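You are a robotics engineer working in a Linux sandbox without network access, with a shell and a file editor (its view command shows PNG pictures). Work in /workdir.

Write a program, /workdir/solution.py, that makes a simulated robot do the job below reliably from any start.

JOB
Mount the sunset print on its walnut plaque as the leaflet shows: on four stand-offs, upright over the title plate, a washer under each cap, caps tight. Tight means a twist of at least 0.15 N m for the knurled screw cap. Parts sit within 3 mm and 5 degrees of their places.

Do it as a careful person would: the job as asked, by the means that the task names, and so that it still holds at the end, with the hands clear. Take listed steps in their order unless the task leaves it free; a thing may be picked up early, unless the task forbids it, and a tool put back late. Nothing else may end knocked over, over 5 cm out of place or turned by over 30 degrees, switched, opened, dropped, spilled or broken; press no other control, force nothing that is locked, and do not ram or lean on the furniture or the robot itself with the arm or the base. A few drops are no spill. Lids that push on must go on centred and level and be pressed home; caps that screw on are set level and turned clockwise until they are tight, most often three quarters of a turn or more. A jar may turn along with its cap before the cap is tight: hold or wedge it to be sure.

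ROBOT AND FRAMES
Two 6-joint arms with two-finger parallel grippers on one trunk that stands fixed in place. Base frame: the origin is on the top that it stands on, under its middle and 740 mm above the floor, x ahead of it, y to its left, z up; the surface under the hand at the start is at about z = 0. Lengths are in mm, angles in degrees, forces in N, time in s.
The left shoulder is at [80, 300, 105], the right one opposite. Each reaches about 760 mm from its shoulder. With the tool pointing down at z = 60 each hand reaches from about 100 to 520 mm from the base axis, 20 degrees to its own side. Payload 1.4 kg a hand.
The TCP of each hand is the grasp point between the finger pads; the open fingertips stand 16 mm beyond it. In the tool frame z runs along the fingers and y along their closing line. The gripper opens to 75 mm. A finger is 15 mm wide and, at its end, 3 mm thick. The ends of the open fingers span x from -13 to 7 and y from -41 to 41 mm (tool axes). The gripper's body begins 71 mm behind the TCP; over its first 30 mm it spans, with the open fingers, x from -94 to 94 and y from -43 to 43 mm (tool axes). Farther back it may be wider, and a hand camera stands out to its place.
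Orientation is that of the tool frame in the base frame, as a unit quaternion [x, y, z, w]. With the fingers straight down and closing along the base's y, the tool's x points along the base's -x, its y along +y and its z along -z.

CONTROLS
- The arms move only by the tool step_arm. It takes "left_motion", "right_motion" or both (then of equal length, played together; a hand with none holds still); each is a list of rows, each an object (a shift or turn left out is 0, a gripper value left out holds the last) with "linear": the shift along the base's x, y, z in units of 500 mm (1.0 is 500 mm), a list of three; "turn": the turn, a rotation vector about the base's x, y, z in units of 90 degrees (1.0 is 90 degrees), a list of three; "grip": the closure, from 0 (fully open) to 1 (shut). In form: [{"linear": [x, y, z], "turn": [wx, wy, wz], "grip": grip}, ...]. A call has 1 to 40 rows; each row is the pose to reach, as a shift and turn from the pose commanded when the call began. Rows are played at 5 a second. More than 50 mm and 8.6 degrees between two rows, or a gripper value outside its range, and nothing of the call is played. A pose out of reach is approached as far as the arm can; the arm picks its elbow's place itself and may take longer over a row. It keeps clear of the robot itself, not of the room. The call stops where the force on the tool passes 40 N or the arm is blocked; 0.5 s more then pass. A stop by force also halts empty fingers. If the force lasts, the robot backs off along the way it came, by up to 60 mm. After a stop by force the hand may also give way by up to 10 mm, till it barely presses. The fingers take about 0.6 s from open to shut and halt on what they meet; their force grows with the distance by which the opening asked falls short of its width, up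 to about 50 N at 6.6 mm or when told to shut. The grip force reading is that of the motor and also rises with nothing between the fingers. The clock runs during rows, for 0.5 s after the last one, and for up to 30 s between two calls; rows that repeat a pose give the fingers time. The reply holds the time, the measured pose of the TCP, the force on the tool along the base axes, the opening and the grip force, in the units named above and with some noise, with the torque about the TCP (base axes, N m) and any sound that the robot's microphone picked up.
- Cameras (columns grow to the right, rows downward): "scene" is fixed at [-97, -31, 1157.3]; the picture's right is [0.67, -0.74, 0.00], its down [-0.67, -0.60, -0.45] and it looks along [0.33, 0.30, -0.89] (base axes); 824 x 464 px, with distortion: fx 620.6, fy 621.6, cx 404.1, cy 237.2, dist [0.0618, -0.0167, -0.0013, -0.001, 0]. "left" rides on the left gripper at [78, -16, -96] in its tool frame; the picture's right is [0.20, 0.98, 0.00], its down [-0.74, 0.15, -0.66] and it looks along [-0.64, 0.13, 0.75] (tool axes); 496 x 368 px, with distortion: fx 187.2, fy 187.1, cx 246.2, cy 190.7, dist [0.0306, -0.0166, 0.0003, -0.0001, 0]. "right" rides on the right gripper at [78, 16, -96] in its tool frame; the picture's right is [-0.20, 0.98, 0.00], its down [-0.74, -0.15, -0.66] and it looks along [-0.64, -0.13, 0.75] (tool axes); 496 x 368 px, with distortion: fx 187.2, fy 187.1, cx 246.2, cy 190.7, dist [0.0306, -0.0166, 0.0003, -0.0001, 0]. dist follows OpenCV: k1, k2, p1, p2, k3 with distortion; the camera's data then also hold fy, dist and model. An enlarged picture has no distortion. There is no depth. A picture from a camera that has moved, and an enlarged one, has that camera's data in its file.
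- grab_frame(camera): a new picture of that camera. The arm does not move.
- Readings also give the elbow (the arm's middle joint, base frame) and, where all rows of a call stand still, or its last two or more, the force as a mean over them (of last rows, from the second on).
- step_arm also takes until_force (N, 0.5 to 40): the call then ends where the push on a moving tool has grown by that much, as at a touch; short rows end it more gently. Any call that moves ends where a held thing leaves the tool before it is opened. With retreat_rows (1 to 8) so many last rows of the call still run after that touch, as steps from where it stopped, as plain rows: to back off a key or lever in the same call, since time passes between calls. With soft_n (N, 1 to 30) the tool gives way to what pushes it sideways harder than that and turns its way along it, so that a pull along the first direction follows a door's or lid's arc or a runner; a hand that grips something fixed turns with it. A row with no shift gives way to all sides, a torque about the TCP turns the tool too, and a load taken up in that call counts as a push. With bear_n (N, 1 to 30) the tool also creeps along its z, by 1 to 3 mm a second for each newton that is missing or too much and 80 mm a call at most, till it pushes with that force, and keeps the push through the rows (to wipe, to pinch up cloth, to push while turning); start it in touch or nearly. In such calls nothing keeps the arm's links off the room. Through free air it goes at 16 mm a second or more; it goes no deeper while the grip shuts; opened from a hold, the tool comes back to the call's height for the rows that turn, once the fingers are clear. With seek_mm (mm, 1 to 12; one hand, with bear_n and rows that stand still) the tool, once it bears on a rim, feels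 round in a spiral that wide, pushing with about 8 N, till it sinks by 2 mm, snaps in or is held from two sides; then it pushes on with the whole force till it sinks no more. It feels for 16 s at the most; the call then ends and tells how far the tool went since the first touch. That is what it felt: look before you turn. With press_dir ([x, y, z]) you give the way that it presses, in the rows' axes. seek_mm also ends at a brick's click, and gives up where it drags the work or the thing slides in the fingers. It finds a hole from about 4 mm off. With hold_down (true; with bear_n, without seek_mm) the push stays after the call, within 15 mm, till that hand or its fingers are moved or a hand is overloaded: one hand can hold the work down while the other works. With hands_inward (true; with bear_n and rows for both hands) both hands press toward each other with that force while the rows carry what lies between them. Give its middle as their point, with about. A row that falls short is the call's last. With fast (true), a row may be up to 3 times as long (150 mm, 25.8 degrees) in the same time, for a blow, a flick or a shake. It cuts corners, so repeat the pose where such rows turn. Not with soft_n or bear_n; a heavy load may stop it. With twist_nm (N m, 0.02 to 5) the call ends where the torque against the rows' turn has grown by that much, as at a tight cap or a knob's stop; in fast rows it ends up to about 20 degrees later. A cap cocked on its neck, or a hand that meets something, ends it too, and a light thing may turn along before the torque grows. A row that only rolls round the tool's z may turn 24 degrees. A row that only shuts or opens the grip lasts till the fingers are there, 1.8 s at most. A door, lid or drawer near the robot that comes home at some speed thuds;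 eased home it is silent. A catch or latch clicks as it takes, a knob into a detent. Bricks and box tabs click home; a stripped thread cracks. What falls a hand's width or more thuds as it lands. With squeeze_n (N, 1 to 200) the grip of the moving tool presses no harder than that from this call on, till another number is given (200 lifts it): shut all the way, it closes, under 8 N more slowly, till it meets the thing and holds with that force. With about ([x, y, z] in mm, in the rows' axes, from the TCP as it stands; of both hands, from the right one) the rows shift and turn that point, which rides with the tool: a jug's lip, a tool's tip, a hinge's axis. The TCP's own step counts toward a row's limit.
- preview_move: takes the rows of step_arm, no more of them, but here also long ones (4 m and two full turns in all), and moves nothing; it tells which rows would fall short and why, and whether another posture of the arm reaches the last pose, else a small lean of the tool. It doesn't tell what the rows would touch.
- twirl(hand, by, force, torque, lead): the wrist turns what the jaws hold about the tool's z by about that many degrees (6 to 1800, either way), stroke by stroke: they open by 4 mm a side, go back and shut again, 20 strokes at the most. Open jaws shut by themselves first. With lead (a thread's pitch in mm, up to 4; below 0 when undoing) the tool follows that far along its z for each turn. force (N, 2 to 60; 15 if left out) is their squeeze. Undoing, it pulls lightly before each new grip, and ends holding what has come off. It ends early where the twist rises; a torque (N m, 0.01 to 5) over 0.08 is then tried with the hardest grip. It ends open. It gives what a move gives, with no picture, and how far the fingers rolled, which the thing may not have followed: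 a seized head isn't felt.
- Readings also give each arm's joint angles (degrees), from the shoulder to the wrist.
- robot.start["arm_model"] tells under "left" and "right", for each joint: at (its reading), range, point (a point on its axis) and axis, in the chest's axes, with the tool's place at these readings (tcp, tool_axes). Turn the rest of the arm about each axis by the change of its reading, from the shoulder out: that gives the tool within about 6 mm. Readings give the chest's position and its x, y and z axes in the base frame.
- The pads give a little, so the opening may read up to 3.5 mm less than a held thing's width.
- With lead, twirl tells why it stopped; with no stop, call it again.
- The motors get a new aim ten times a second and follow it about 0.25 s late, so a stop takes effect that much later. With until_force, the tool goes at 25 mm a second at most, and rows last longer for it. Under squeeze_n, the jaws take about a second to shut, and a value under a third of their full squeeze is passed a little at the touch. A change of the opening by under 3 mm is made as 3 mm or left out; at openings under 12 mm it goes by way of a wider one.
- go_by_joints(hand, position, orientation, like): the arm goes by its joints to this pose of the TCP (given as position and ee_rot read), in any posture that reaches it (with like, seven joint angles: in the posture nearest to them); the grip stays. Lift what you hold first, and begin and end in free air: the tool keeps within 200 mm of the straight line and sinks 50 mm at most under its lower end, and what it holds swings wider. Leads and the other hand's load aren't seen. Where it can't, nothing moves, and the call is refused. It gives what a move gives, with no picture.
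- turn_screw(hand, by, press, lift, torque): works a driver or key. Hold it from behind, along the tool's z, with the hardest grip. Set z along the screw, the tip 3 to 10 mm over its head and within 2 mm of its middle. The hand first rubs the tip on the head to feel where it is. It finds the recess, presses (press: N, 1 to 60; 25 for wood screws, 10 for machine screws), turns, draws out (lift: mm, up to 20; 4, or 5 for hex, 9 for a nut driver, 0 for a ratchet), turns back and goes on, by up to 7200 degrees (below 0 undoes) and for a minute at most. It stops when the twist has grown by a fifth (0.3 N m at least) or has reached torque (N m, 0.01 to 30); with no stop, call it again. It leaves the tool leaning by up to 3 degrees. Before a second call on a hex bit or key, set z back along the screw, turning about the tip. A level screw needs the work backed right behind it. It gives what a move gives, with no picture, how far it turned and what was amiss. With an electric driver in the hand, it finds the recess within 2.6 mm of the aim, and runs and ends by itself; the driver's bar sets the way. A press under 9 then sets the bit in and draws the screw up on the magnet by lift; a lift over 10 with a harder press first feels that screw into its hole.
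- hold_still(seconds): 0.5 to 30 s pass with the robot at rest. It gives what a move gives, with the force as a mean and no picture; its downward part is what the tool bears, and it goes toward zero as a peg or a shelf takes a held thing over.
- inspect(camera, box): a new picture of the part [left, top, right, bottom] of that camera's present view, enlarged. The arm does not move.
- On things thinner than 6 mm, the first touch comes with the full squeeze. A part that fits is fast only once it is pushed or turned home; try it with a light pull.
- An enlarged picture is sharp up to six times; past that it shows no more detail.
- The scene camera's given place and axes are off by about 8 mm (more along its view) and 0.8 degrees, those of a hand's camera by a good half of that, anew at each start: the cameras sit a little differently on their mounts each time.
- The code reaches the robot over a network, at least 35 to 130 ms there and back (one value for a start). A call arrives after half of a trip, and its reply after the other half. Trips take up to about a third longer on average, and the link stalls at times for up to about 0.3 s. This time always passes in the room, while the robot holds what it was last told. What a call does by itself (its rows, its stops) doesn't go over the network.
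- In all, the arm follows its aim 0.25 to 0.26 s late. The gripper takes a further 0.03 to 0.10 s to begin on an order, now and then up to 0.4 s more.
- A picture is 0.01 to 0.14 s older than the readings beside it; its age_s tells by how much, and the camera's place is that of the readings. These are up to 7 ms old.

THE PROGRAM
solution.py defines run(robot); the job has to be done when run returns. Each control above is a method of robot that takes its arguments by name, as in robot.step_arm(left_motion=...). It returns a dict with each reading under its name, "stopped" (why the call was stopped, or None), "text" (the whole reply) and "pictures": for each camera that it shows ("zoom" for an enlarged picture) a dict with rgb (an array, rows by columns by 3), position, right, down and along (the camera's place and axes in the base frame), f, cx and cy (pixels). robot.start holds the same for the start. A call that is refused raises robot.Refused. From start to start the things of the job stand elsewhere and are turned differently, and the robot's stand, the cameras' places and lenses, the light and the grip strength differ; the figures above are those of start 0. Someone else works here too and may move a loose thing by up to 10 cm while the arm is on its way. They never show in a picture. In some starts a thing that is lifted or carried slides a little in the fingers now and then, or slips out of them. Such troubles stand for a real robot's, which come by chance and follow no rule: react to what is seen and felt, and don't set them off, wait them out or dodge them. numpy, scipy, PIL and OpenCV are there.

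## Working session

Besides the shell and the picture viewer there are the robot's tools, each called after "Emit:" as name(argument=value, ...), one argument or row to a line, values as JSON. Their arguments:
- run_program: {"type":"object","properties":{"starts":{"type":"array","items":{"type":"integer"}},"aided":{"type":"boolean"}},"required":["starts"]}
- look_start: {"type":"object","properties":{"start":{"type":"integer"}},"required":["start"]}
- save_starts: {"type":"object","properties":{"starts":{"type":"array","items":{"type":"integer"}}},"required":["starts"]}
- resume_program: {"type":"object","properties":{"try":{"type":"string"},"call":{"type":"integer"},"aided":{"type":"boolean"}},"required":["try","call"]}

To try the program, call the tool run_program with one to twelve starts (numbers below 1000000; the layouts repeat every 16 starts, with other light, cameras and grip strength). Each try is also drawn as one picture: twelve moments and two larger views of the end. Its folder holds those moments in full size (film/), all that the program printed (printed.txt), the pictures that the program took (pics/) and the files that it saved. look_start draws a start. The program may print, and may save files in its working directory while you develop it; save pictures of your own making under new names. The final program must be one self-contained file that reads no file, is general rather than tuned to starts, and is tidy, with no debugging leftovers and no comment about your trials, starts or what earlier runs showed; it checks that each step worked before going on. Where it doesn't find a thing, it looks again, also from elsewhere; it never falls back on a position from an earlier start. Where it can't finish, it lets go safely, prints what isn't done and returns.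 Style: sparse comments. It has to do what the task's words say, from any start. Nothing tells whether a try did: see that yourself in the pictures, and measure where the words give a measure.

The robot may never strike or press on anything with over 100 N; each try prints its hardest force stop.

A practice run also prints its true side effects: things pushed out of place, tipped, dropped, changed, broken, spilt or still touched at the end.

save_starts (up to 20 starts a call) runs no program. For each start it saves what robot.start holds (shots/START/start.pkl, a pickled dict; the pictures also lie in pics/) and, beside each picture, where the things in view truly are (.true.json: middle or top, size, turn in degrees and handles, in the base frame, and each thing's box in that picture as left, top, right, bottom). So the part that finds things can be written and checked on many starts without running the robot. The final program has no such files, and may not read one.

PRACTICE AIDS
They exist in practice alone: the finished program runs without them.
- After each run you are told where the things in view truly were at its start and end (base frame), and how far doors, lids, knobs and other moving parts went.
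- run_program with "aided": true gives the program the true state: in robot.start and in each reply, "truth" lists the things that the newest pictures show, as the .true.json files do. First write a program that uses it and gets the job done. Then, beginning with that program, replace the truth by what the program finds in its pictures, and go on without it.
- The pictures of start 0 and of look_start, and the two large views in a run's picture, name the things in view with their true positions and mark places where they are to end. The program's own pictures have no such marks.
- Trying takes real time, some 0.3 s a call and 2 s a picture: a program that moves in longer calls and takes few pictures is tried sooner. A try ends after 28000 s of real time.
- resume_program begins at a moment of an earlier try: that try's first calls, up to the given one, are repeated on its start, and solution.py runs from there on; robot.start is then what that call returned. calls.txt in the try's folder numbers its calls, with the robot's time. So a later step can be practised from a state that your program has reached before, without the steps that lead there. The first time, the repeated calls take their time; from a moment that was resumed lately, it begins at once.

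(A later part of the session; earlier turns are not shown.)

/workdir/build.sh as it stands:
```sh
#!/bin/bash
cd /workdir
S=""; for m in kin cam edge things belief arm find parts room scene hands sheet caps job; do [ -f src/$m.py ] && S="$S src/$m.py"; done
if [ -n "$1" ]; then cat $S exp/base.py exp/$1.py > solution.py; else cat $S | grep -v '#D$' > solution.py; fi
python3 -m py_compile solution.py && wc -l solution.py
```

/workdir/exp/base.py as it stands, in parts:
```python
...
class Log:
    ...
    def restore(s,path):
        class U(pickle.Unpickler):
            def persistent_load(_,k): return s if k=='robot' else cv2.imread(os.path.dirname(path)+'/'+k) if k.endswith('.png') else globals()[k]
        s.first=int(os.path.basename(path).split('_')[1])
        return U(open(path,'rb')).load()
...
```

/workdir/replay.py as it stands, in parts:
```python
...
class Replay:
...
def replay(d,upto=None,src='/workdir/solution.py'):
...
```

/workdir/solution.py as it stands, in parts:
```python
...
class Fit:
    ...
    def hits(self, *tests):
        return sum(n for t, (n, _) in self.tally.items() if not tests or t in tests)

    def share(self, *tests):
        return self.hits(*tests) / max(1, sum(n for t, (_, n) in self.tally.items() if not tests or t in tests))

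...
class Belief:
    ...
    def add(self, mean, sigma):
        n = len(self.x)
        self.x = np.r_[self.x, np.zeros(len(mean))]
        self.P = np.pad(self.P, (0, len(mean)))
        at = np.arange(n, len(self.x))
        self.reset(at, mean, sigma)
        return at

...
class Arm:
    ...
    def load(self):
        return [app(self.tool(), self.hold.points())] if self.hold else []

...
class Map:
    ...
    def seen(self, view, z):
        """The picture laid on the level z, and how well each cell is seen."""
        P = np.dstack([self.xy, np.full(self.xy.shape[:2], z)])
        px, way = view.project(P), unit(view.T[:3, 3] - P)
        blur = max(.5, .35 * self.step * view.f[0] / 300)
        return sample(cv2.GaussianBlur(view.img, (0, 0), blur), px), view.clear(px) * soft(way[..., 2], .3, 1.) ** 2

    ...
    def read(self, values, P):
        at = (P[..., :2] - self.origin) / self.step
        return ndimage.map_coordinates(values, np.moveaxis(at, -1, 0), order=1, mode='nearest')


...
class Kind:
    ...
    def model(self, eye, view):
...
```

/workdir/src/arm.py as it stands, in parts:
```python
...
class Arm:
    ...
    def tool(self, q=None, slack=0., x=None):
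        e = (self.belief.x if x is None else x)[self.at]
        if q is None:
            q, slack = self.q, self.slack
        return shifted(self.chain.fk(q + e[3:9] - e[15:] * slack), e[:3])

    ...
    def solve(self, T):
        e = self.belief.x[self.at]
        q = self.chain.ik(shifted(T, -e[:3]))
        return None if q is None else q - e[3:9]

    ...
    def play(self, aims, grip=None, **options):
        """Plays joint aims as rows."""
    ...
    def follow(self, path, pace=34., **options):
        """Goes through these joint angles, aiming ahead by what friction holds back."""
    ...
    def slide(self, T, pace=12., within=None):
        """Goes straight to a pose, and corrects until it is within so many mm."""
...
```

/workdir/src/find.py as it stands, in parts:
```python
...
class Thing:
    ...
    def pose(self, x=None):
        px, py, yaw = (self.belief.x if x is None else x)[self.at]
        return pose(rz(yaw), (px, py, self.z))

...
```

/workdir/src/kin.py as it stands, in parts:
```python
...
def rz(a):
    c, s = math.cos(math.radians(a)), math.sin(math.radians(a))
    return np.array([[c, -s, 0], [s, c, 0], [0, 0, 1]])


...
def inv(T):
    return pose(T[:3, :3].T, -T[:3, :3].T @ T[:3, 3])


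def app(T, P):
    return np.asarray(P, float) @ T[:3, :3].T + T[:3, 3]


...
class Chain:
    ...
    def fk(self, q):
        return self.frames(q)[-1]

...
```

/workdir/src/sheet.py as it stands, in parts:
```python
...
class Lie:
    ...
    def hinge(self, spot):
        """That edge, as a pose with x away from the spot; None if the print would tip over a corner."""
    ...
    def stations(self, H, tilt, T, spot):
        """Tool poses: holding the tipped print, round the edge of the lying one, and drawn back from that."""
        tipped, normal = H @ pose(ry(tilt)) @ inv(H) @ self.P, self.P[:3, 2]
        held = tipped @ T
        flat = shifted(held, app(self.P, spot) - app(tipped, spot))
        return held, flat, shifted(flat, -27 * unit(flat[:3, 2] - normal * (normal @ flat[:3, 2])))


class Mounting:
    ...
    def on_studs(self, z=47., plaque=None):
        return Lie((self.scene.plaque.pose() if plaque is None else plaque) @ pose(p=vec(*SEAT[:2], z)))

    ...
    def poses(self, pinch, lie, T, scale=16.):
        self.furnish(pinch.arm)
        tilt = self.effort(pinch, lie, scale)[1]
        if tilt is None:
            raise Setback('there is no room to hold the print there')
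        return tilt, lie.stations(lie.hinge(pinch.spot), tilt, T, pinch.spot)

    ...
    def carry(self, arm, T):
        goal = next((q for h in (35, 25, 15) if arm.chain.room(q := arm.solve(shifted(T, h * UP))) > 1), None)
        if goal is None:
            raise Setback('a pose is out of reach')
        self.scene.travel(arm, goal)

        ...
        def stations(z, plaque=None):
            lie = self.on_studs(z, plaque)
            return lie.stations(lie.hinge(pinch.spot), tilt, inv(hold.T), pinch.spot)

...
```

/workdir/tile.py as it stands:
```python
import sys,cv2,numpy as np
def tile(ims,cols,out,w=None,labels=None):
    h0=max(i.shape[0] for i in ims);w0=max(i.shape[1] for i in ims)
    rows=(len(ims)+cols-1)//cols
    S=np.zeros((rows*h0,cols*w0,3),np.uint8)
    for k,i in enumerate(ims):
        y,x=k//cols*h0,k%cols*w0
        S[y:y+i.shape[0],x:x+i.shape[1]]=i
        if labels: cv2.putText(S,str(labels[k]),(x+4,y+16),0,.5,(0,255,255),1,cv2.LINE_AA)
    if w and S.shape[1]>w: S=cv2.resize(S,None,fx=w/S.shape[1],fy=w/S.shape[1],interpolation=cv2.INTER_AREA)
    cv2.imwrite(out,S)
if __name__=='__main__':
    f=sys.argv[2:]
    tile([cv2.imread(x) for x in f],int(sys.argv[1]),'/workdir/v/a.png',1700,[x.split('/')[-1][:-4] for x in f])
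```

```bash
cd /workdir && cat > collect.py <<'E'
# replays a run and refits every hand view of the plaque with a loose prior -> RUN/obs.pkl
import sys,io,contextlib
exec(open('/workdir/replay.py').read())
def collect(d,upto=None):
    d=os.path.abspath(d);G={'__name__':'sol'};exec(compile(open(d+'/solution.py').read(),'sol','exec'),G);r=Replay(d,upto)
    G['Log'].checkpoint=lambda *a:None;G['Log'].stash=lambda *a,**k:None;G['Log'].save=lambda s:None
    out=[];orig=G['Thing'].measure;seen=set();keepv=[]
    def measure(s,view,close=None):
        fit=orig(s,view,close)
        if s.known and (id(view),id(s)) not in seen and fit.hits()>30:
            seen.add((id(view),id(s)));keepv.append(view)
            vs=[view]+[close]*(close is not None)
            f=G['track'](vs,s.model,fit.T,G['doubt'](5.,1.5),(8,5,3,2,2))
            src=view.source
            out.append(dict(call=r.i,top=s.top,side=getattr(src,'side','scene'),q=getattr(view,'q',None),slack=getattr(view,'slack',None),eye=view.T.copy(),T=f.T,info=f.info,pull=f.pull,share=f.share(),hits=f.hits(),share0=fit.share(),
                 d=G['gap'](f.T,fit.T),hold=type(getattr(src,'hold',None)).__name__,close=close is not None,mounted=s.model.__self__.mounted is not None if hasattr(s.model,'__self__') else None,
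                 tally={t.__name__:v for t,v in f.tally.items()},x=s.belief.x.copy(),mount=getattr(src,'mount',None)))
        return fit
    G['Thing'].measure=measure
    os.makedirs('/tmp/rp',exist_ok=True);os.chdir('/tmp/rp')
    with contextlib.redirect_stdout(io.StringIO()):
        try: G['run'](r)
        except End as e: err=e
    os.chdir('/workdir');pickle.dump(out,open(d+'/obs.pkl','wb'));print(r.i,len(out));return out
if __name__=='__main__': collect(sys.argv[1])
E
time python3 collect.py runs/020_start0; python3 - <<'E'
import pickle,numpy as np
np.set_printoptions(precision=1,suppress=True,linewidth=200)
for o in pickle.load(open('/workdir/runs/020_start0/obs.pkl','rb')):
    if o['top']==20 and (o['call']<540 or o['call']>1080 and o['call']<1200): print(o['call'],o['side'][0],o['hold'][:2],f"{o['share0']:.2f} {o['share']:.2f}",o['d'],o['q'],' '.join(f"{k[:3]}{v[0]}/{v[1]}" for k,v in o['tally'].items()))
E
```

```text
1363 240
6 l No 0.98 1.00 [ 0.1 -0.2 -0.3 -0.3 -0.4 -0.1] [-43.6  19.3  85.6  83.3  23.4  70.4] wal14/14 foo22/22 stu7/7
8 l No 0.90 0.91 [ 0.  -0.   0.1  0.2  0.1 -0. ] [13.  20.5 84.3 85.6 24.4 71.2] wal161/163 tit64/64 stu165/203
10 l No 0.83 0.82 [-0.1  0.1  0.6  0.4  0.2 -0. ] [40.8 19.6 85.6 84.4 24.8 70.7] wal31/44 foo9/9 tit64/64 stu117/151
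17 r No 0.11 0.16 [ 2.2  4.5 -0.6  1.4  2.1  1.3] [ 73.4  19.4  85.7  83.6 -23.  -69.4] wal32/149 foo0/21 tit17/64 stu22/203
23 s No 0.99 1.00 [ 0.5  0.4 -1.1  0.1 -0.3 -0. ] None foo38/39 wal96/96 tit64/64 stu201/202
25 l No 0.49 0.53 [-0.5 -0.4 -2.5 -1.2  0.5 -0.2] [-8.8 33.8 74.5 72.6  0.8 83.1] wal23/23 foo8/8 stu12/50
39 l Ho 0.93 0.93 [ 0.  0. -0.  0.  0. -0.] [ 20.6 -12.7 123.5  69.4   0.7 -67.2] wal105/108 foo22/22 tit21/21 stu170/191
46 l Ho 0.88 0.88 [ 0.1  0.  -0.1 -0.   0.  -0.1] [ 19.9 -11.7 126.1  66.    1.9 -72.2] wal111/114 foo21/22 tit22/23 stu124/157
49 l Ho 0.84 0.84 [ 0.  -0.  -0.1 -0.   0.  -0. ] [ 19.9 -11.4 126.1  66.    1.9 -71.5] wal110/113 foo22/22 tit24/24 stu107/153
57 l No 1.00 1.00 [ 0.7  2.1 -1.   0.1  0.1 -0.6] [-10.9   7.2 109.4  65.2   0.9 -84. ] wal36/36 foo15/15 stu51/51
60 l No 0.98 0.98 [ 0.1  1.8 -0.8 -0.4  0.2 -0. ] [-20.6   9.  107.1  65.1   1.1 -79. ] wal46/47 foo13/13 tit3/4 stu25/25
71 l Ho 0.79 0.80 [-0.1  0.1  0.2  0.3  0.2 -0. ] [ 37.6   6.8 105.6  68.3   0.8  69.1] foo30/30 wal99/121 tit64/64 stu93/144
77 l Ho 0.74 0.78 [-0.2  0.1  0.3  0.4  0.3 -0. ] [ 37.1   7.7 107.7  65.3   0.4  72.1] wal88/116 tit64/64 stu74/108
99 l Ho 0.92 0.94 [ 0.1  0.3  0.4 -0.1 -0.4  0. ] [ 14.4   8.5 103.9  68.6   0.2 -73.6] wal98/100 foo22/22 tit55/55 stu91/105
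106 l Ho 0.88 0.91 [ 0.1 -0.5  0.8 -0.1 -0.7  0.1] [ 14.1   9.1 106.5  65.5   0.1 -75.9] wal90/96 foo22/22 tit47/47 stu43/56
114 l No 0.80 0.99 [ 1.9  1.3 -2.1 -0.4 -0.4 -0.8] [-16.9 -29.5 139.1  70.7   1.2 -30.3] foo42/42 wal12/12 tit17/18
124 l Ho 0.74 0.74 [0.1 0.1 0.  0.1 0.2 0. ] [27.9 22.3 85.9 72.4  0.4 74.6] wal77/111 tit62/62 stu88/135
137 l Ho 0.70 0.70 [ 0.   0.  -0.   0.1  0.1  0. ] [27.5 22.5 88.6 69.4  0.4 77.3] wal59/95 tit64/64 stu60/101
153 l No 0.80 0.80 [ 0.1  0.2  0.1 -0.2  0.4  0.1] [-6.3  8.2 99.3 83.7 23.8 66.4] wal153/153 tit64/64 stu0/54
153 l No 0.81 0.81 [-0.2  0.   0.2  0.2  0.5 -0. ] [ 20.5   7.5 100.1  83.8  25.   66. ] wal135/135 tit64/64 stu7/54
153 l No 0.54 0.70 [-1.   0.7 -3.7 -2.   0.4  0.5] [-35.7   7.9  99.1  83.2  23.7  67.4] wal48/48 foo22/22 tit16/16 stu0/36
155 l No 0.87 0.85 [ 0.1 -0.2 -0.1  0.2 -0.   0.3] [ 48.6   6.9 100.7  83.9  24.4  66.6] foo28/28 wal34/40 tit59/64 stu7/18
164 r No 0.91 0.96 [ 0.6  0.4 -2.8  0.1 -1.1  0.2] [ 67.5   7.2 100.1  80.9 -21.3 -63.1] wal43/43 foo9/9 stu15/18
192 s No 0.79 0.87 [ 0.9  0.4 -2.2  0.6 -0.5  0.1] None foo25/29 wal9/9 tit64/64 stu3/14
192 l Sh 0.73 0.78 [-0.8 -2.1  0.8  0.5  0.3 -0. ] [ 82.1  -8.7 151.5   8.9 -75.7 -26. ] foo15/16 wal82/90 tit57/57 stu1/36
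226 s No 0.90 0.96 [ 1.   0.4 -2.5  0.3 -0.5  0. ] None foo25/30 wal26/26 tit64/64
226 l Sh 0.71 0.76 [ 0.  -2.   4.8  0.6 -2.5 -0.3] [ 81.3  -2.8 154.1   1.4 -74.9 -25.1] foo18/18 tit44/64
250 s No 0.92 0.94 [ 0.9  0.4 -2.   0.4 -0.4  0. ] None foo24/30 wal16/17 tit64/64
250 l Sh 0.62 0.74 [-0.1 -1.8  4.8  0.3 -2.3 -0.1] [ 81.2  -2.5 153.8   1.9 -74.8 -24.5] foo18/18 tit43/64
278 s No 0.97 0.95 [ 0.6  0.2 -1.4  0.2 -0.4 -0. ] None foo24/28 wal10/11 tit64/64
278 l Sh 0.69 0.76 [ 0.5 -1.3  3.4  0.7 -2.1  0. ] [ 80.8  -3.8 153.6   3.5 -73.7 -24.9] foo18/18 tit44/64
281 s No 0.92 0.95 [ 1.   0.5 -2.6 -0.1 -0.4 -0.1] None foo25/29 wal72/73 tit61/64
281 l Sh 0.55 0.56 [ 0.2 -1.3  4.4  0.8 -2.4  0.1] [ 80.8   0.9 153.6   3.3 -74.  -24.3] foo16/16 tit39/64 stu0/18
318 s No 0.94 0.94 [ 0.4  0.3 -0.9  0.2 -0.2  0. ] None foo25/31 wal12/13 tit64/64
318 l Sh 0.57 0.63 [ 3.3  2.  -0.5 -0.  -2.  -0.4] [ 82.4   1.7 155.9  -7.1 -78.1 -26.7] foo17/17 tit34/64
350 s No 0.95 0.95 [ 0.3  0.2 -0.7  0.2 -0.1  0. ] None foo26/31 wal20/21 tit64/64
350 l Sh 0.56 0.64 [ 3.2  1.5  0.7  0.1 -2.5 -0.5] [ 82.2   2.4 156.2  -7.5 -78.7 -26.3] foo17/17 tit35/64
382 s No 0.92 0.93 [ 0.3  0.2 -0.8  0.2 -0.1  0.1] None foo24/30 wal26/27 tit63/64
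382 l Sh 0.65 0.65 [-1.  -2.   2.9  0.4 -0.7 -0.1] [ 81.8   0.1 155.9  -3.5 -77.  -26.2] foo12/16 tit40/64
385 s No 0.94 0.95 [-0.1 -0.4  0.2 -0.2  0.  -0.1] None foo25/30 wal74/75 tit61/64
385 l Sh 0.52 0.54 [ 3.   1.8  1.1  0.3 -2.6 -0.2] [ 81.8   4.5 156.   -5.3 -77.2 -26.4] foo16/16 tit34/64 stu0/12
390 s No 0.97 0.97 [-0.6 -0.9  1.6 -0.1  0.2 -0.1] None foo24/29 wal95/96 tit53/53
390 l No 0.64 0.68 [ 3.8  1.9  1.7  0.7 -3.  -0. ] [ 82.5   8.8 156.5  -9.9 -77.5 -23.7] foo14/14 tit51/62 stu0/19
394 l No 0.98 0.96 [-0.8  3.1  0.2  0.9 -0.5  0.7] [ -7.8  -9.8 125.3  65.2   1.  -80.6] wal7/7 foo13/14 pri10/11 pro16/16
405 l Ho 0.91 0.91 [-0.2  0.7  0.5  0.7  0.3  0. ] [ 20.4 -12.3 125.2  66.9   1.1 -67.3] wal43/47 foo22/22 tit8/9 pri106/106 pro39/56
413 l Ho 0.90 0.94 [-0.1  0.8  0.5  0.7  0.5  0.1] [ 20.7 -11.  127.9  63.6   1.1 -70.1] wal38/41 foo21/22 tit14/15 pri95/95 pro16/23
416 l Ho 0.89 0.92 [-0.1  0.9  0.4  0.7  0.6  0. ] [ 20.8 -10.9 127.9  63.6   1.2 -69. ] wal38/41 foo18/22 tit12/13 pri96/96 pro13/21
434 l Ho 0.88 0.89 [-0.2  0.   0.   0.2  0.2  0. ] [ 37.2   7.9 107.1  66.2   2.3  69.3] wal74/74 tit64/64 pri71/92 pro16/24
438 l Ho 0.91 0.90 [-0.1  0.   0.2  0.2  0.   0. ] [ 37.6   7.9 109.4  63.2   1.2  70.5] foo29/30 wal75/76 tit64/64 pri64/83 pro10/15
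459 l Ho 0.85 0.88 [-0.2  0.5 -1.4 -0.3  0.9  0.2] [ 13.7   8.6 105.3  66.8   1.  -73.8] wal87/94 foo22/22 tit26/29 pri65/76 pro6/14
466 l Ho 0.86 0.82 [ 0.1 -0.5  1.   0.1 -0.7 -0. ] [ 14.3   9.5 107.6  63.6   1.2 -74.9] wal83/90 foo22/22 tit25/25 pri35/63 pro8/12
470 l Ho 0.84 0.82 [ 0.2 -0.3  1.4  0.3 -0.9 -0.3] [ 14.3   9.2 107.7  63.6   1.4 -74.7] wal89/92 foo22/22 tit26/26 pri32/63 pro7/12
490 l Ho 0.67 0.66 [-0.   0.2 -0.1  0.2  0.   0. ] [27.3 22.7 87.6 70.1  2.4 74.6] wal22/22 tit64/64 pri46/119 pro38/51
495 l Ho 0.62 0.73 [ 0.4  1.7  0.3 -0.5  1.2 -0.5] [27.5 22.7 90.3 67.2  1.7 76.2] wal16/16 tit38/53 pri76/105 pro18/29
502 l No 0.56 0.77 [-0.5  3.   2.9 -0.5  2.4 -0.1] [26.7 44.9 56.  79.6  1.  88.7] wal56/62 foo0/10 pri50/66 pro18/24
512 l Ho 0.89 0.88 [0.2 0.3 0.3 0.4 1.5 0.1] [ 20.9 -11.8 123.8  68.6  -0.2 -66.4] wal33/45 foo22/22 tit16/21 pri107/109 pro17/24
517 l Ho 0.87 0.88 [0.3 0.6 0.2 0.5 1.6 0.1] [ 21.  -10.9 125.7  66.    0.1 -68.2] wal31/43 foo22/22 tit13/18 pri106/110 pro16/20
521 l Ho 0.87 0.87 [0.3 0.7 0.2 0.5 1.5 0.1] [ 20.9 -10.9 125.8  65.9   0.6 -69.3] wal34/46 foo21/22 tit16/22 pri107/109 pro15/22
528 l No 0.83 0.85 [-0.1 -0.4  0.3 -0.3  1.  -0.2] [ 19.6 -12.4 123.1  69.7   1.4 -68. ] wal39/53 foo22/22 tit39/48 pri121/130 pro15/25
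536 l No 0.78 0.83 [0.2 0.3 0.3 0.3 1.4 0.2] [ 20.1 -10.8 128.7  62.6   1.1 -67.5] wal32/38 foo19/22 tit24/40 pri111/118 pro5/12
1091 l Ho 0.66 0.69 [ 0.9 -0.   0.2  0.1  1.9 -0.1] [27.2 23.1 86.7 71.2  2.3 75.2] wal25/25 tit38/64 pri84/121 pro0/2
1102 l Ho 0.70 0.66 [ 1.1 -0.1  0.6 -0.1  1.8 -0.1] [27.7 23.3 88.4 68.4  2.1 71. ] wal11/13 tit18/44 pri76/103
1115 l Ho 0.69 0.69 [ 1.  -0.1  0.5  0.   1.8 -0. ] [27.2 23.7 88.5 68.9  2.4 73.3] wal17/17 tit30/56 pri76/106
1123 l Ho 0.67 0.69 [ 1.1 -0.2  0.6 -0.   1.8  0. ] [27.9 22.7 89.1 68.5  0.7 75.4] wal17/17 tit31/57 pri80/111
1130 l No 0.53 0.60 [-0.2  0.  -0.7  0.4  1.3  0.7] [ 40.6  22.   86.8  72.2   1.4 -76.7] wal64/84 tit12/28 pri40/82
1138 l No 0.80 0.86 [ 0.8  0.2  0.2 -0.1  0.9  0.2] [ 3.4 30.5 69.2 84.2 26.7 74. ] wal100/100 tit27/34 pri86/114
1138 l No 0.58 0.73 [ 2.8  0.  -0.9 -0.2  0.1  0.2] [-23.3  30.5  69.1  84.2  25.7  75.4] pri38/52
1140 l No 0.82 0.96 [0.6 1.3 1.4 0.3 2.6 0.1] [30.9 30.3 69.3 84.5 26.2 73.7] wal82/82 foo21/21 tit64/64 pri105/116
1153 l No 0.53 0.58 [-1.9  3.9 -4.2 -1.7  2.2  1.3] [ 40.4  21.5  86.7  72.4   1.7 -77.1] wal59/88 tit11/30 pri49/88
1162 l No 0.87 0.92 [ 0.2  0.4 -0.7 -0.7  2.   0.4] [13.  20.4 84.  84.7 25.7 71.1] wal119/124 tit64/64 pri87/107
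1162 l No 0.87 0.86 [-0.2 -0.5 -2.4 -0.2  2.1  0. ] [-13.8  20.2  84.   84.4  24.4  72.8] wal128/129 tit18/25 pri56/82
1162 l No 0.99 0.97 [-0.6  0.3 -0.8 -0.1 -0.4 -0. ] [-43.5  19.7  85.2  83.5  24.7  72.4] wal20/20 foo22/22 pri23/25
1164 l No 0.91 0.92 [-0.7  1.5  0.7  0.7  1.3  0.2] [40.7 19.9 84.2 84.7 24.7 72.2] wal9/9 foo9/9 tit64/64 pri62/75
1175 r No 0.93 0.93 [-0.2 -1.6  0.6  0.   0.   0. ] [ 75.3  20.1  83.9  82.  -21.9 -67.4] wal75/75 foo17/17 tit53/56 pri102/117
1181 l No 0.54 0.60 [-2.   3.8 -4.2 -1.6  2.2  1.2] [ 40.4  21.6  86.5  72.4   1.8 -76.9] wal60/89 tit12/30 pri51/87
1190 l No 0.86 0.92 [ 0.6  0.9  0.8 -0.3  2.5  0.1] [-5.6  7.7 99.8 82.8 24.  68.5] wal147/152 tit58/64 pri92/107
1190 l No 0.88 0.88 [-0.3  0.1  0.1  0.3  0.8  0.1] [21.   8.2 99.6 83.5 25.1 67.4] wal114/114 tit64/64 pri48/79
1190 l No 0.85 0.92 [ 0.1  0.4 -1.7 -0.6  2.6  0.3] [-35.3   7.3 100.2  82.8  24.2  68.1] wal51/51 tit12/18 pri50/54
1192 l No 0.94 0.94 [-1.   0.6  0.3  0.7  0.9  0.4] [48.7  8.2 99.4 83.  24.1 67.1] foo30/30 wal11/11 tit64/64 pri49/58
real	1m55.783s
user	1m48.483s
sys	0m1.470s
```

```bash
cd /workdir && python3 - <<'E'
import pickle,numpy as np
np.set_printoptions(precision=2,suppress=True,linewidth=220)
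O=pickle.load(open('/workdir/runs/020_start0/obs.pkl','rb'))
last=-99
for o in O:
    if o['call']-last>45: print(o['call'],o['x'][:21],o['x'][48:51]);last=o['call']
E
```

```text
6 [-5.36  1.25 -1.15  0.02 -0.14 -0.07 -1.26 -0.28 -0.63 -2.46 -2.44 -2.55 -0.01 -0.03  0.01  0.1   0.1   0.1   0.1   0.1   0.1 ] [303.59 420.5  -92.  ]
57 [-2.01  3.77  2.33  0.39 -0.39  0.92 -1.37 -1.27 -1.46 -2.59 -2.48 -2.79 -0.11  0.17 -0.16  0.22  0.06  0.02  0.11  0.07  0.08] [298.38 422.08 -90.6 ]
106 [-2.48  4.11  1.64  0.37 -0.16  0.68 -1.22 -1.26 -1.54 -2.11 -2.42 -3.09 -0.08  0.05 -0.09  0.19  0.05  0.01  0.09  0.03  0.07] [298.36 422.18 -90.62]
153 [-2.88  3.87  1.89  0.39 -0.09  0.72 -1.33 -1.23 -1.56 -1.97 -2.48 -3.31 -0.1   0.   -0.03  0.19  0.05  0.04  0.08 -0.    0.06] [298.27 422.14 -90.64]
226 [-2.89 -1.97  3.99  0.73 -0.01  1.07 -1.69 -1.18 -1.61 -1.79 -2.51 -2.94 -0.07 -0.04 -0.07  0.2   0.06  0.03  0.08 -0.    0.06] [297.11 417.79 -90.22]
278 [-3.5  -1.98  4.57  0.69  0.01  1.1  -1.73 -1.18 -1.63 -1.81 -2.5  -2.56 -0.07 -0.05 -0.06  0.21  0.06  0.03  0.08  0.    0.05] [296.58 417.62 -90.27]
350 [-4.21 -1.69  4.68  0.61  0.03  1.08 -1.71 -1.18 -1.63 -1.79 -2.49 -2.38 -0.07 -0.07 -0.06  0.21  0.06  0.03  0.08  0.01  0.05] [296.09 417.54 -90.36]
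405 [-4.43 -1.55  4.42  0.57  0.04  0.99 -1.63 -1.16 -1.61 -1.78 -2.47 -2.32 -0.07 -0.07 -0.09  0.21  0.05  0.02  0.07  0.    0.05] [295.97 417.54 -90.4 ]
459 [-4.29 -1.54  4.16  0.58 -0.01  1.03 -1.62 -1.17 -1.66 -1.89 -2.49 -2.42 -0.06 -0.07 -0.06  0.2   0.04  0.02  0.07  0.01  0.04] [295.96 417.39 -90.4 ]
512 [-4.45 -1.48  4.02  0.56  0.02  0.96 -1.55 -1.15 -1.7  -1.79 -2.45 -2.39 -0.06 -0.08 -0.03  0.22  0.03  0.03  0.07  0.01  0.05] [295.87 417.54 -90.39]
559 [-4.34 -1.59  3.23  0.58 -0.04  0.87 -1.4  -1.16 -1.71 -1.77 -2.45 -2.31 -0.06 -0.09 -0.05  0.21  0.05  0.02  0.07  0.01  0.04] [295.81 417.46 -90.38]
609 [-4.31 -1.62  2.94  0.58 -0.06  0.84 -1.34 -1.16 -1.72 -1.76 -2.45 -2.31 -0.06 -0.09 -0.04  0.21  0.05  0.02  0.08  0.01  0.04] [295.78 417.41 -90.38]
662 [-4.26 -1.63  2.74  0.59 -0.07  0.81 -1.3  -1.16 -1.72 -1.75 -2.45 -2.3  -0.06 -0.09 -0.04  0.2   0.06  0.02  0.09  0.01  0.04] [295.79 417.41 -90.39]
709 [-4.18 -1.57  2.66  0.59 -0.09  0.81 -1.29 -1.17 -1.74 -1.75 -2.45 -2.32 -0.07 -0.09 -0.03  0.2   0.06  0.03  0.09 -0.    0.05] [295.81 417.46 -90.38]
760 [-4.02 -1.56  2.64  0.62 -0.1   0.83 -1.29 -1.19 -1.72 -1.8  -2.45 -2.32 -0.07 -0.08 -0.04  0.2   0.05  0.03  0.09 -0.01  0.04] [295.92 417.54 -90.39]
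814 [-3.96 -1.47  2.69  0.62 -0.09  0.83 -1.3  -1.2  -1.7  -1.84 -2.45 -2.31 -0.07 -0.06 -0.05  0.19  0.06  0.03  0.09 -0.02  0.04] [296.01 417.65 -90.4 ]
860 [-3.91 -1.41  2.72  0.63 -0.09  0.84 -1.3  -1.21 -1.69 -1.86 -2.45 -2.31 -0.07 -0.05 -0.06  0.19  0.07  0.04  0.09 -0.02  0.04] [296.07 417.72 -90.41]
910 [-3.96 -1.37  2.69  0.62 -0.07  0.81 -1.29 -1.21 -1.71 -1.82 -2.45 -2.33 -0.08 -0.05 -0.04  0.19  0.07  0.04  0.09 -0.02  0.04] [296.05 417.79 -90.41]
959 [-4.02 -1.41  2.58  0.62 -0.07  0.77 -1.26 -1.21 -1.73 -1.79 -2.45 -2.34 -0.09 -0.05 -0.03  0.19  0.07  0.05  0.08 -0.02  0.04] [295.99 417.76 -90.41]
1012 [-4.03 -1.43  2.53  0.61 -0.07  0.76 -1.24 -1.21 -1.74 -1.78 -2.45 -2.35 -0.09 -0.05 -0.02  0.19  0.07  0.05  0.08 -0.02  0.04] [295.97 417.73 -90.41]
1058 [-4.04 -1.45  2.48  0.61 -0.06  0.75 -1.23 -1.21 -1.74 -1.76 -2.45 -2.35 -0.1  -0.05 -0.02  0.19  0.07  0.05  0.08 -0.02  0.04] [295.94 417.71 -90.41]
1115 [-4.02 -1.53  2.56  0.62 -0.06  0.77 -1.25 -1.2  -1.78 -1.83 -2.44 -2.39 -0.09 -0.05  0.01  0.2   0.07  0.05  0.09 -0.01  0.04] [295.95 417.71 -90.4 ]
1162 [-3.93 -1.69  2.41  0.64 -0.07  0.75 -1.2  -1.19 -1.79 -1.9  -2.42 -2.41 -0.08 -0.04  0.03  0.2   0.06  0.05  0.08 -0.01  0.04] [295.97 417.75 -90.37]
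1210 [-3.26 -1.96  2.34  0.74 -0.07  0.71 -1.18 -1.18 -1.74 -1.92 -2.41 -2.32 -0.08 -0.05 -0.01  0.2   0.06  0.06  0.1  -0.03  0.04] [296.46 417.97 -90.27]
1262 [-2.97 -1.95  2.38  0.78 -0.07  0.7  -1.19 -1.18 -1.73 -1.9  -2.41 -2.29 -0.08 -0.06 -0.03  0.19  0.06  0.07  0.1  -0.04  0.04] [296.68 418.16 -90.22]
1312 [-2.85 -1.98  2.37  0.81 -0.06  0.68 -1.17 -1.18 -1.71 -1.9  -2.4  -2.23 -0.08 -0.06 -0.04  0.19  0.06  0.07  0.1  -0.05  0.04] [296.79 418.29 -90.19]
1360 [-2.9  -1.95  2.31  0.8  -0.06  0.65 -1.15 -1.18 -1.69 -1.91 -2.4  -2.17 -0.08 -0.07 -0.06  0.19  0.05  0.07  0.11 -0.06  0.04] [296.8  418.35 -90.19]
```

```bash
cd /workdir
cat > exp/e20.py <<'E'
def main(r):
    scene,stages=r.restore('/workdir/runs/020_start0/ck_189_Mounting.pkl');M=stages[0][1];arm=scene.left;pinch=arm.hold.pinch
    tilt,_=M.poses(pinch,M.on_studs(),pinch.T,12.);lie=M.on_studs(60.)
    M.carry(arm,lie.stations(lie.hinge(pinch.spot),tilt,inv(arm.hold.T),pinch.spot)[0])
    def steps(tag):
        print(tag,arm.q,'lag',arm.aim-arm.q)
        z=[app(arm.chain.fk(arm.q+d),arm.hold.pose()[:3,3])[2] for d in np.r_[np.zeros((1,6)),np.eye(6)]];print(' levers',z[1:]-z[0])
        for j in (5,3,4,2,1,0):
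            for s in (1,-2,1):
                q0=arm.q;aim=arm.aim+np.eye(6)[j]*s*2.5*(-1 if j in(1,2,3) else 1)
                for n in (3,3,10):
                    arm.play([aim]*n);print(' ',j,s,n,arm.q-q0,'lag',arm.aim-arm.q)
    steps('hang')
    q=arm.q.copy();q[0]=50;q[4]=-45;q[1]+=0
    T=arm.tool();T=pose(rz(0)@T[:3,:3],T[:3,3]+(0,0,70));arm.slide(T,30.)
    T=pose(rz(40)@T[:3,:3],T[:3,3]+(60,30,0));print(arm.solve(T));arm.follow([arm.solve(T)])
    steps('milder')
E
./build.sh e20
```

```text
2323 solution.py
```

Emit:
resume_program(
  try="020_start0",
  call=189,
)

```text
start 0: the program ran to its end; ended at 482 s after 111 calls; force stops 0; side effects: so print is still touched; picture: runs/021_start0/film.png
truly, at the start (base frame, mm): walnut plaque middle [299.0, 420.0, 25.0], turned -91.0 degrees; sunset metal print middle [376.0, 707.0, 41.0], turned -85.0 degrees; stand-off barrel middle [337.0, 209.0, 18.0], turned 7.0 degrees; nylon washer middle [266.0, 227.0, 19.0], turned -169.0 degrees; stand-off barrel middle [471.0, 286.0, 10.0], turned 172.0 degrees; nylon washer middle [277.0, 176.0, 19.0], turned -169.0 degrees; stand-off barrel middle [153.0, 254.0, 10.0], turned -2.0 degrees; nylon washer middle [287.0, 125.0, 19.0], turned -169.0 degrees; stand-off barrel middle [400.0, 12.0, 10.0], turned 48.0 degrees; nylon washer middle [297.0, 74.0, 19.0], turned -169.0 degrees; knurled screw cap middle [164.0, 497.0, 6.0], turned 69.0 degrees; knurled screw cap middle [444.0, 546.0, 6.0], turned -31.0 degrees; knurled screw cap middle [158.0, 77.0, 6.0], turned -35.0 degrees; knurled screw cap middle [490.0, 138.0, 6.0], turned 176.0 degrees; hardware board middle [338.0, 162.0, 10.0], turned -79.0 degrees; window frame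 middle [463.0, -160.0, 14.0], turned -92.0 degrees
truly, at the end (base frame, mm): walnut plaque middle [299.0, 420.0, 25.0], turned -91.0 degrees; sunset metal print middle [378.0, 482.0, 176.0], turned -52.0 degrees; stand-off barrel middle [261.0, 506.0, 30.0], turned -84.0 degrees; nylon washer middle [266.0, 227.0, 19.0], turned -169.0 degrees; stand-off barrel middle [258.0, 335.0, 30.0], turned -6.0 degrees; nylon washer middle [277.0, 176.0, 19.0], turned -169.0 degrees; stand-off barrel middle [358.0, 505.0, 30.0], turned -69.0 degrees; nylon washer middle [287.0, 125.0, 19.0], turned -169.0 degrees; stand-off barrel middle [354.0, 333.0, 30.0], turned -111.0 degrees; nylon washer middle [297.0, 74.0, 19.0], turned -169.0 degrees; knurled screw cap middle [444.0, 546.0, 6.0], turned -31.0 degrees; knurled screw cap middle [158.0, 77.0, 6.0], turned -35.0 degrees; knurled screw cap middle [490.0, 138.0, 6.0], turned 176.0 degrees; small photo panel middle [283.0, -622.0, 18.0], turned -88.0 degrees; register board middle [298.0, -430.0, 15.0], turned -90.0 degrees; print rest middle [376.0, 707.0, 20.0], turned -88.0 degrees
.15 -2.23  0.87  0.27]
  4 1 10 [ 0.1 -0.   0.1 -0.1  0.7 -0.1] lag [-0.29  0.03  0.14 -2.24  0.86  0.27]
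  2 1 3 [-0.04 -0.02 -0.58  0.01  0.07  0.1 ] lag [-0.26  0.05 -1.78 -2.25  0.79  0.17]
  2 1 3 [-0.04 -0.04 -0.61 -0.    0.07  0.1 ] lag [-0.26  0.07 -1.76 -2.23  0.79  0.17]
  2 1 10 [-0.05 -0.01 -0.7  -0.    0.07  0.1 ] lag [-0.24  0.04 -1.66 -2.24  0.79  0.17]
  2 -2 3 [-0.04 -0.01  2.87 -0.21  0.33 -0.1 ] lag [-0.2   0.05  0.47 -2.02  0.46  0.27]
  2 -2 3 [-0.04 -0.    2.89 -0.21  0.33 -0.1 ] lag [-0.2   0.04  0.45 -2.03  0.46  0.27]
  2 -2 10 [-0.03 -0.01  2.97 -0.21  0.34 -0.1 ] lag [-0.2   0.05  0.37 -2.02  0.46  0.27]
  2 1 3 [-0.   -0.02 -0.5   0.   -0.01  0.1 ] lag [-0.2   0.07 -1.63 -2.02  0.47  0.17]
  2 1 3 [-0.    0.   -0.56  0.02 -0.01  0.1 ] lag [-0.2   0.04 -1.57 -2.04  0.47  0.17]
  2 1 10 [ 0.    0.   -0.61 -0.    0.    0.1 ] lag [-0.21  0.05 -1.52 -2.02  0.46  0.17]
  1 1 3 [-0.1  -2.22 -0.05  0.02  0.19  0.  ] lag [-0.11 -0.23 -1.47 -2.04  0.27  0.17]
  1 1 3 [-0.09 -2.23 -0.08  0.01  0.19  0.  ] lag [-0.11 -0.23 -1.45 -2.03  0.26  0.17]
  1 1 10 [-0.14 -2.19 -0.14  0.03  0.17  0.  ] lag [-0.06 -0.26 -1.38 -2.04  0.29  0.17]
  1 -2 3 [ 0.31  4.34 -0.01 -0.1  -0.18 -0.1 ] lag [-0.38  0.4  -1.37 -1.94  0.46  0.27]
  1 -2 3 [ 0.31  4.32 -0.03 -0.11 -0.18 -0.1 ] lag [-0.38  0.42 -1.35 -1.93  0.47  0.27]
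  1 -2 10 [ 0.3   4.28 -0.06 -0.08 -0.21  0.  ] lag [-0.36  0.46 -1.32 -1.96  0.5   0.17]
  1 1 3 [ 0.03 -2.02 -0.07 -0.03  0.02 -0.01] lag [-0.39 -0.02 -1.25 -1.93  0.48  0.17]
  1 1 3 [-0.15 -2.02 -0.09 -0.04  0.13 -0.01] lag [-0.21 -0.02 -1.23 -1.92  0.37  0.17]
  1 1 10 [-0.15 -1.99 -0.16 -0.03  0.14 -0.01] lag [-0.21 -0.04 -1.15 -1.93  0.36  0.17]
  0 1 3 [ 2.04 -0.13 -0.01  0.09 -0.04  0.1 ] lag [ 0.24  0.08 -1.14 -2.03  0.39  0.07]
  0 1 3 [ 2.05 -0.13 -0.03  0.09 -0.03  0.1 ] lag [ 0.24  0.09 -1.12 -2.02  0.39  0.08]
  0 1 10 [ 2.06 -0.08 -0.11  0.09 -0.02  0.1 ] lag [ 0.23  0.04 -1.04 -2.02  0.38  0.07]
  0 -2 3 [-4.36  0.09  0.01 -0.09  0.02 -0.1 ] lag [-0.41 -0.05 -1.05 -1.93  0.36  0.17]
  0 -2 3 [-4.37  0.1   0.   -0.1   0.02 -0.1 ] lag [-0.4  -0.05 -1.04 -1.93  0.36  0.17]
  0 -2 10 [-4.38  0.1  -0.06 -0.08  0.   -0.1 ] lag [-0.38 -0.06 -0.97 -1.94  0.37  0.17]
  0 1 3 [ 1.58 -0.03 -0.01 -0.    0.08 -0.  ] lag [ 0.53 -0.03 -0.97 -1.94  0.29  0.17]
  0 1 3 [ 1.59 -0.02 -0.02 -0.01  0.09 -0.  ] lag [ 0.53 -0.03 -0.96 -1.93  0.28  0.17]
  0 1 10 [ 1.61 -0.04 -0.04 -0.02  0.1  -0.  ] lag [ 0.51 -0.02 -0.94 -1.92  0.28  0.17]
```

```bash
cd /workdir; cut -c1-130 runs/021_start0/printed.txt | head -86
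```

```text
hang [ 82.09 -10.43 150.01  12.52 -75.93 -25.71] lag [ 0.28 -0.82  1.05 -0.32 -2.3  -0.26]
 levers [ 0.   -2.37 -3.16  0.38 -3.56 -1.4 ]
  5 1 3 [ 0.   -0.39  0.27  0.08  0.02  2.3 ] lag [ 0.28 -0.43  0.78 -0.4  -2.32 -0.06]
  5 1 3 [ 0.01 -0.36  0.29  0.08 -0.05  2.31] lag [ 0.27 -0.46  0.76 -0.39 -2.25 -0.07]
  5 1 10 [ 0.02 -0.35  0.31  0.08 -0.05  2.31] lag [ 0.26 -0.47  0.74 -0.4  -2.25 -0.07]
  5 -2 3 [-0.02 -0.    0.01  0.01 -0.01 -2.7 ] lag [ 0.28 -0.46  0.73 -0.4  -2.24 -2.37]
  5 -2 3 [ 0.01 -0.02  0.05 -0.01 -0.01 -2.71] lag [ 0.25 -0.44  0.69 -0.39 -2.24 -2.36]
  5 -2 10 [ 0.05 -0.03  0.07  0.   -0.03 -2.71] lag [ 0.21 -0.44  0.67 -0.4  -2.22 -2.36]
  5 1 3 [ 0.07 -0.01  0.07  0.49 -0.1   1.2 ] lag [ 0.14 -0.43  0.6  -0.89 -2.12 -1.06]
  5 1 3 [ 0.08 -0.02  0.08  0.5  -0.1   1.2 ] lag [ 0.13 -0.42  0.59 -0.9  -2.11 -1.06]
  5 1 10 [ 0.13 -0.01  0.1   0.5  -0.11  1.2 ] lag [ 0.09 -0.43  0.57 -0.9  -2.11 -1.06]
  3 1 3 [-0.    0.02  0.04 -2.29  0.02  0.11] lag [ 0.09 -0.45  0.53 -1.11 -2.13 -1.16]
  3 1 3 [-0.    0.02  0.04 -2.29  0.02  0.11] lag [ 0.09 -0.45  0.53 -1.11 -2.13 -1.16]
  3 1 10 [ 0.01 -0.    0.13 -2.39 -0.    0.1 ] lag [ 0.08 -0.43  0.44 -1.01 -2.11 -1.16]
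  3 -2 3 [ 0.01 -0.19  0.12  3.4   0.01 -0.5 ] lag [ 0.07 -0.23  0.33  0.58 -2.11 -0.66]
  3 -2 3 [ 0.04 -0.18  0.16  3.38 -0.07 -0.5 ] lag [ 0.04 -0.24  0.29  0.61 -2.04 -0.66]
  3 -2 10 [ 0.05 -0.18  0.18  3.38 -0.07 -0.49] lag [ 0.03 -0.25  0.27  0.6  -2.04 -0.66]
  3 1 3 [-0.06  0.   -0.08 -0.39  0.09  0.2 ] lag [ 0.1  -0.25  0.34 -1.5  -2.13 -0.86]
  3 1 3 [-0.06  0.   -0.08 -0.39  0.09  0.2 ] lag [ 0.1  -0.25  0.34 -1.5  -2.13 -0.86]
  3 1 10 [-0.03  0.01 -0.02 -0.41  0.01  0.2 ] lag [ 0.06 -0.26  0.29 -1.48 -2.05 -0.86]
  4 1 3 [ 0.06 -0.02 -0.02 -0.56  0.26  0.1 ] lag [-0.   -0.24  0.31 -0.92  0.19 -0.96]
  4 1 3 [ 0.08 -0.03  0.01 -0.58  0.26  0.09] lag [-0.02 -0.22  0.28 -0.9   0.2  -0.96]
  4 1 10 [ 0.09 -0.03  0.02 -0.58  0.26  0.09] lag [-0.03 -0.23  0.27 -0.91  0.19 -0.96]
  4 -2 3 [ 0.03 -0.06  0.12  0.89 -2.35  0.81] lag [-0.06 -0.17  0.15 -1.79 -2.46 -1.77]
  4 -2 3 [ 0.02  0.    0.09  0.89 -2.39  0.9 ] lag [-0.05 -0.23  0.18 -1.8  -2.42 -1.86]
  4 -2 10 [ 0.03  0.    0.06  0.89 -2.39  0.9 ] lag [-0.06 -0.23  0.2  -1.79 -2.42 -1.86]
  4 1 3 [ 0.    0.01 -0.08  0.3   0.11  0.2 ] lag [-0.07 -0.24  0.29 -2.09 -0.03 -2.06]
  4 1 3 [ 0.    0.01 -0.08  0.3   0.11  0.2 ] lag [-0.07 -0.24  0.29 -2.09 -0.03 -2.06]
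  4 1 10 [ 0.07  0.01 -0.07  0.31  0.1   0.2 ] lag [-0.13 -0.23  0.28 -2.1  -0.02 -2.06]
  2 1 3 [-0.1   0.01 -0.9  -1.    0.11 -0.7 ] lag [-0.03 -0.24 -1.33 -1.1  -0.12 -1.36]
  2 1 3 [-0.1  -0.   -0.91 -1.    0.1  -0.7 ] lag [-0.04 -0.23 -1.31 -1.1  -0.12 -1.36]
  2 1 10 [-0.09  0.01 -0.99 -1.    0.11 -0.7 ] lag [-0.04 -0.24 -1.24 -1.1  -0.13 -1.36]
  2 -2 3 [ 0.01 -0.08  3.08 -0.32 -0.08 -0.3 ] lag [-0.05 -0.16  0.69 -0.78 -0.05 -1.07]
  2 -2 3 [-0.02 -0.09  3.1  -0.41 -0.09 -0.3 ] lag [-0.02 -0.15  0.67 -0.69 -0.04 -1.06]
  2 -2 10 [-0.03 -0.08  3.13 -0.4  -0.08 -0.3 ] lag [-0.01 -0.16  0.63 -0.7  -0.05 -1.07]
  2 1 3 [ 0.04  0.09 -0.94  0.19  0.1   0.1 ] lag [-0.05 -0.25 -0.93 -0.89 -0.14 -1.16]
  2 1 3 [ 0.05  0.08 -0.95  0.19  0.09  0.1 ] lag [-0.06 -0.25 -0.91 -0.89 -0.14 -1.16]
  2 1 10 [ 0.05  0.09 -1.03  0.19  0.1   0.1 ] lag [-0.06 -0.25 -0.84 -0.89 -0.14 -1.17]
  1 1 3 [-0.11 -1.71 -0.22  0.1  -0.01  0.1 ] lag [ 0.05 -1.04 -0.61 -0.99 -0.14 -1.26]
  1 1 3 [-0.12 -1.8  -0.23  0.09  0.    0.1 ] lag [ 0.07 -0.95 -0.61 -0.99 -0.15 -1.26]
  1 1 10 [-0.12 -1.79 -0.3   0.1   0.01  0.1 ] lag [ 0.06 -0.96 -0.54 -0.99 -0.15 -1.27]
  1 -2 3 [ 0.11  3.78 -0.02 -0.1  -0.02 -0.1 ] lag [-0.05  0.26 -0.51 -0.89 -0.13 -1.16]
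  1 -2 3 [ 0.12  3.78 -0.03 -0.1  -0.01 -0.1 ] lag [-0.05  0.25 -0.5  -0.89 -0.14 -1.16]
  1 -2 10 [ 0.11  3.78 -0.06 -0.12 -0.01 -0.11] lag [-0.05  0.25 -0.47 -0.87 -0.15 -1.16]
  1 1 3 [-0.08 -1.59 -0.03  0.12  0.    0.01] lag [ 0.03 -0.66 -0.44 -1.   -0.15 -1.17]
  1 1 3 [-0.07 -1.6  -0.05  0.12 -0.    0.  ] lag [ 0.02 -0.65 -0.43 -0.99 -0.14 -1.16]
  1 1 10 [ 0.01 -1.6  -0.05  0.12 -0.01  0.  ] lag [-0.06 -0.64 -0.42 -0.99 -0.13 -1.16]
  0 1 3 [ 2.07 -0.19 -0.07 -0.49  0.    0.  ] lag [ 0.36 -0.45 -0.35 -0.5  -0.13 -1.16]
  0 1 3 [ 2.09 -0.2  -0.07 -0.49 -0.    0.  ] lag [ 0.35 -0.45 -0.35 -0.5  -0.13 -1.16]
  0 1 10 [ 2.11 -0.2  -0.09 -0.49 -0.    0.  ] lag [ 0.32 -0.44 -0.33 -0.5  -0.13 -1.16]
  0 -2 3 [-4.22  0.09  0.03 -0.29 -0.02 -0.2 ] lag [-0.45 -0.53 -0.36 -0.21 -0.11 -0.96]
  0 -2 3 [-4.22  0.09  0.03 -0.29 -0.02 -0.2 ] lag [-0.45 -0.53 -0.36 -0.21 -0.11 -0.96]
  0 -2 10 [-4.23  0.01  0.01 -0.2   0.01 -0.2 ] lag [-0.45 -0.46 -0.35 -0.3  -0.14 -0.97]
  0 1 3 [ 1.6  -0.03 -0.03  0.8   0.07  0.19] lag [ 0.45 -0.43 -0.32 -1.1  -0.21 -1.16]
  0 1 3 [ 1.6  -0.03 -0.04  0.8   0.08  0.19] lag [ 0.45 -0.43 -0.31 -1.1  -0.22 -1.16]
  0 1 10 [ 1.65 -0.02 -0.1   0.81  0.07  0.19] lag [ 0.4  -0.43 -0.25 -1.11 -0.21 -1.16]
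[ 51.26 -45.69 162.95 -16.65 -13.17 -85.08]
milder [ 51.51 -47.1  162.12 -15.39 -13.6  -84.7 ] lag [-0.69 -0.25  0.62 -2.44  1.07 -1.33]
 levers [ 0.   -5.71 -9.06 -4.75 -0.38 -1.41]
  5 1 3 [-0.29 -0.03 -0.01 -0.    0.5   0.7 ] lag [-0.4  -0.22  0.63 -2.44  0.58  0.47]
  5 1 3 [-0.3  -0.03  0.04 -0.03  0.5   0.69] lag [-0.39 -0.22  0.58 -2.42  0.57  0.47]
  5 1 10 [-0.31 -0.01  0.09 -0.1   0.49  0.8 ] lag [-0.38 -0.24  0.53 -2.34  0.58  0.37]
  5 -2 3 [ 0.02 -0.3   0.02  0.11  0.11 -3.3 ] lag [-0.4   0.06  0.51 -2.45  0.47 -1.33]
  5 -2 3 [ 0.   -0.29  0.02  0.11  0.1  -3.3 ] lag [-0.38  0.05  0.5  -2.45  0.48 -1.33]
  5 -2 10 [-0.01 -0.31  0.08  0.09  0.1  -3.3 ] lag [-0.37  0.07  0.45 -2.43  0.48 -1.33]
  5 1 3 [-0.    0.07  0.01 -0.2  -0.01  0.7 ] lag [-0.37 -0.    0.44 -2.24  0.49  0.47]
  5 1 3 [-0.03  0.09  0.   -0.2  -0.02  0.7 ] lag [-0.34 -0.02  0.45 -2.23  0.5   0.47]
  5 1 10 [-0.07  0.08  0.07 -0.21  0.01  0.7 ] lag [-0.3  -0.01  0.38 -2.22  0.47  0.48]
  3 1 3 [ 0.   -0.06  0.02 -2.09  0.01  0.1 ] lag [-0.3   0.05  0.36 -2.63  0.46  0.37]
  3 1 3 [-0.01 -0.06  0.03 -2.08  0.    0.1 ] lag [-0.29  0.05  0.35 -2.63  0.47  0.37]
  3 1 10 [-0.01 -0.05  0.05 -2.07  0.    0.11] lag [-0.29  0.04  0.33 -2.64  0.47  0.37]
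  3 -2 3 [ 0.   -0.02  0.    3.   -0.    0.  ] lag [-0.29  0.05  0.32 -0.64  0.47  0.37]
  3 -2 3 [ 0.01 -0.03  0.06  2.98  0.   -0.  ] lag [-0.3   0.07  0.26 -0.62  0.47  0.37]
  3 -2 10 [ 0.01 -0.02  0.08  2.99  0.   -0.  ] lag [-0.3   0.06  0.25 -0.63  0.47  0.37]
  3 1 3 [-0.02  0.05 -0.04 -0.02 -0.02  0.1 ] lag [-0.28  0.01  0.29 -3.11  0.48  0.28]
  3 1 3 [-0.02  0.05 -0.04 -0.02 -0.02  0.1 ] lag [-0.28  0.01  0.29 -3.11  0.48  0.28]
  3 1 10 [-0.03  0.05 -0.04 -0.02 -0.03  0.1 ] lag [-0.27  0.01  0.29 -3.11  0.49  0.28]
  4 1 3 [ 0.2  -0.07  0.06 -0.07  1.8   0.01] lag [-0.46  0.08  0.22 -3.04  1.19  0.27]
  4 1 3 [ 0.21 -0.06  0.06 -0.07  1.81  0.01] lag [-0.47  0.07  0.23 -3.04  1.19  0.27]
  4 1 10 [ 0.21 -0.06  0.06 -0.07  1.81  0.01] lag [-0.47  0.07  0.23 -3.04  1.19  0.27]
  4 -2 3 [-0.22  0.03  0.01 -0.8  -2.7   0.  ] lag [-0.25  0.04  0.22 -2.24 -1.11  0.27]
  4 -2 3 [-0.2   0.02 -0.01 -0.71 -2.9   0.1 ] lag [-0.27  0.05  0.24 -2.33 -0.92  0.17]
  4 -2 10 [-0.28  0.04 -0.01 -0.7  -2.88  0.1 ] lag [-0.19  0.03  0.24 -2.34 -0.94  0.17]
  4 1 3 [ 0.09 -0.02  0.08 -0.11  0.69 -0.1 ] lag [-0.27  0.04  0.16 -2.23  0.87  0.27]
  4 1 3 [ 0.1  -0.02  0.09 -0.11  0.7  -0.1 ] lag [-0.29  0.04  0.15 -2.23  0.87  0.27]
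  4 1 10 [ 0.1 -0.   0.1 -0.1  0.7 -0.1] lag [-0.29  0.03  0.14 -2.24  0.86  0.27]
```

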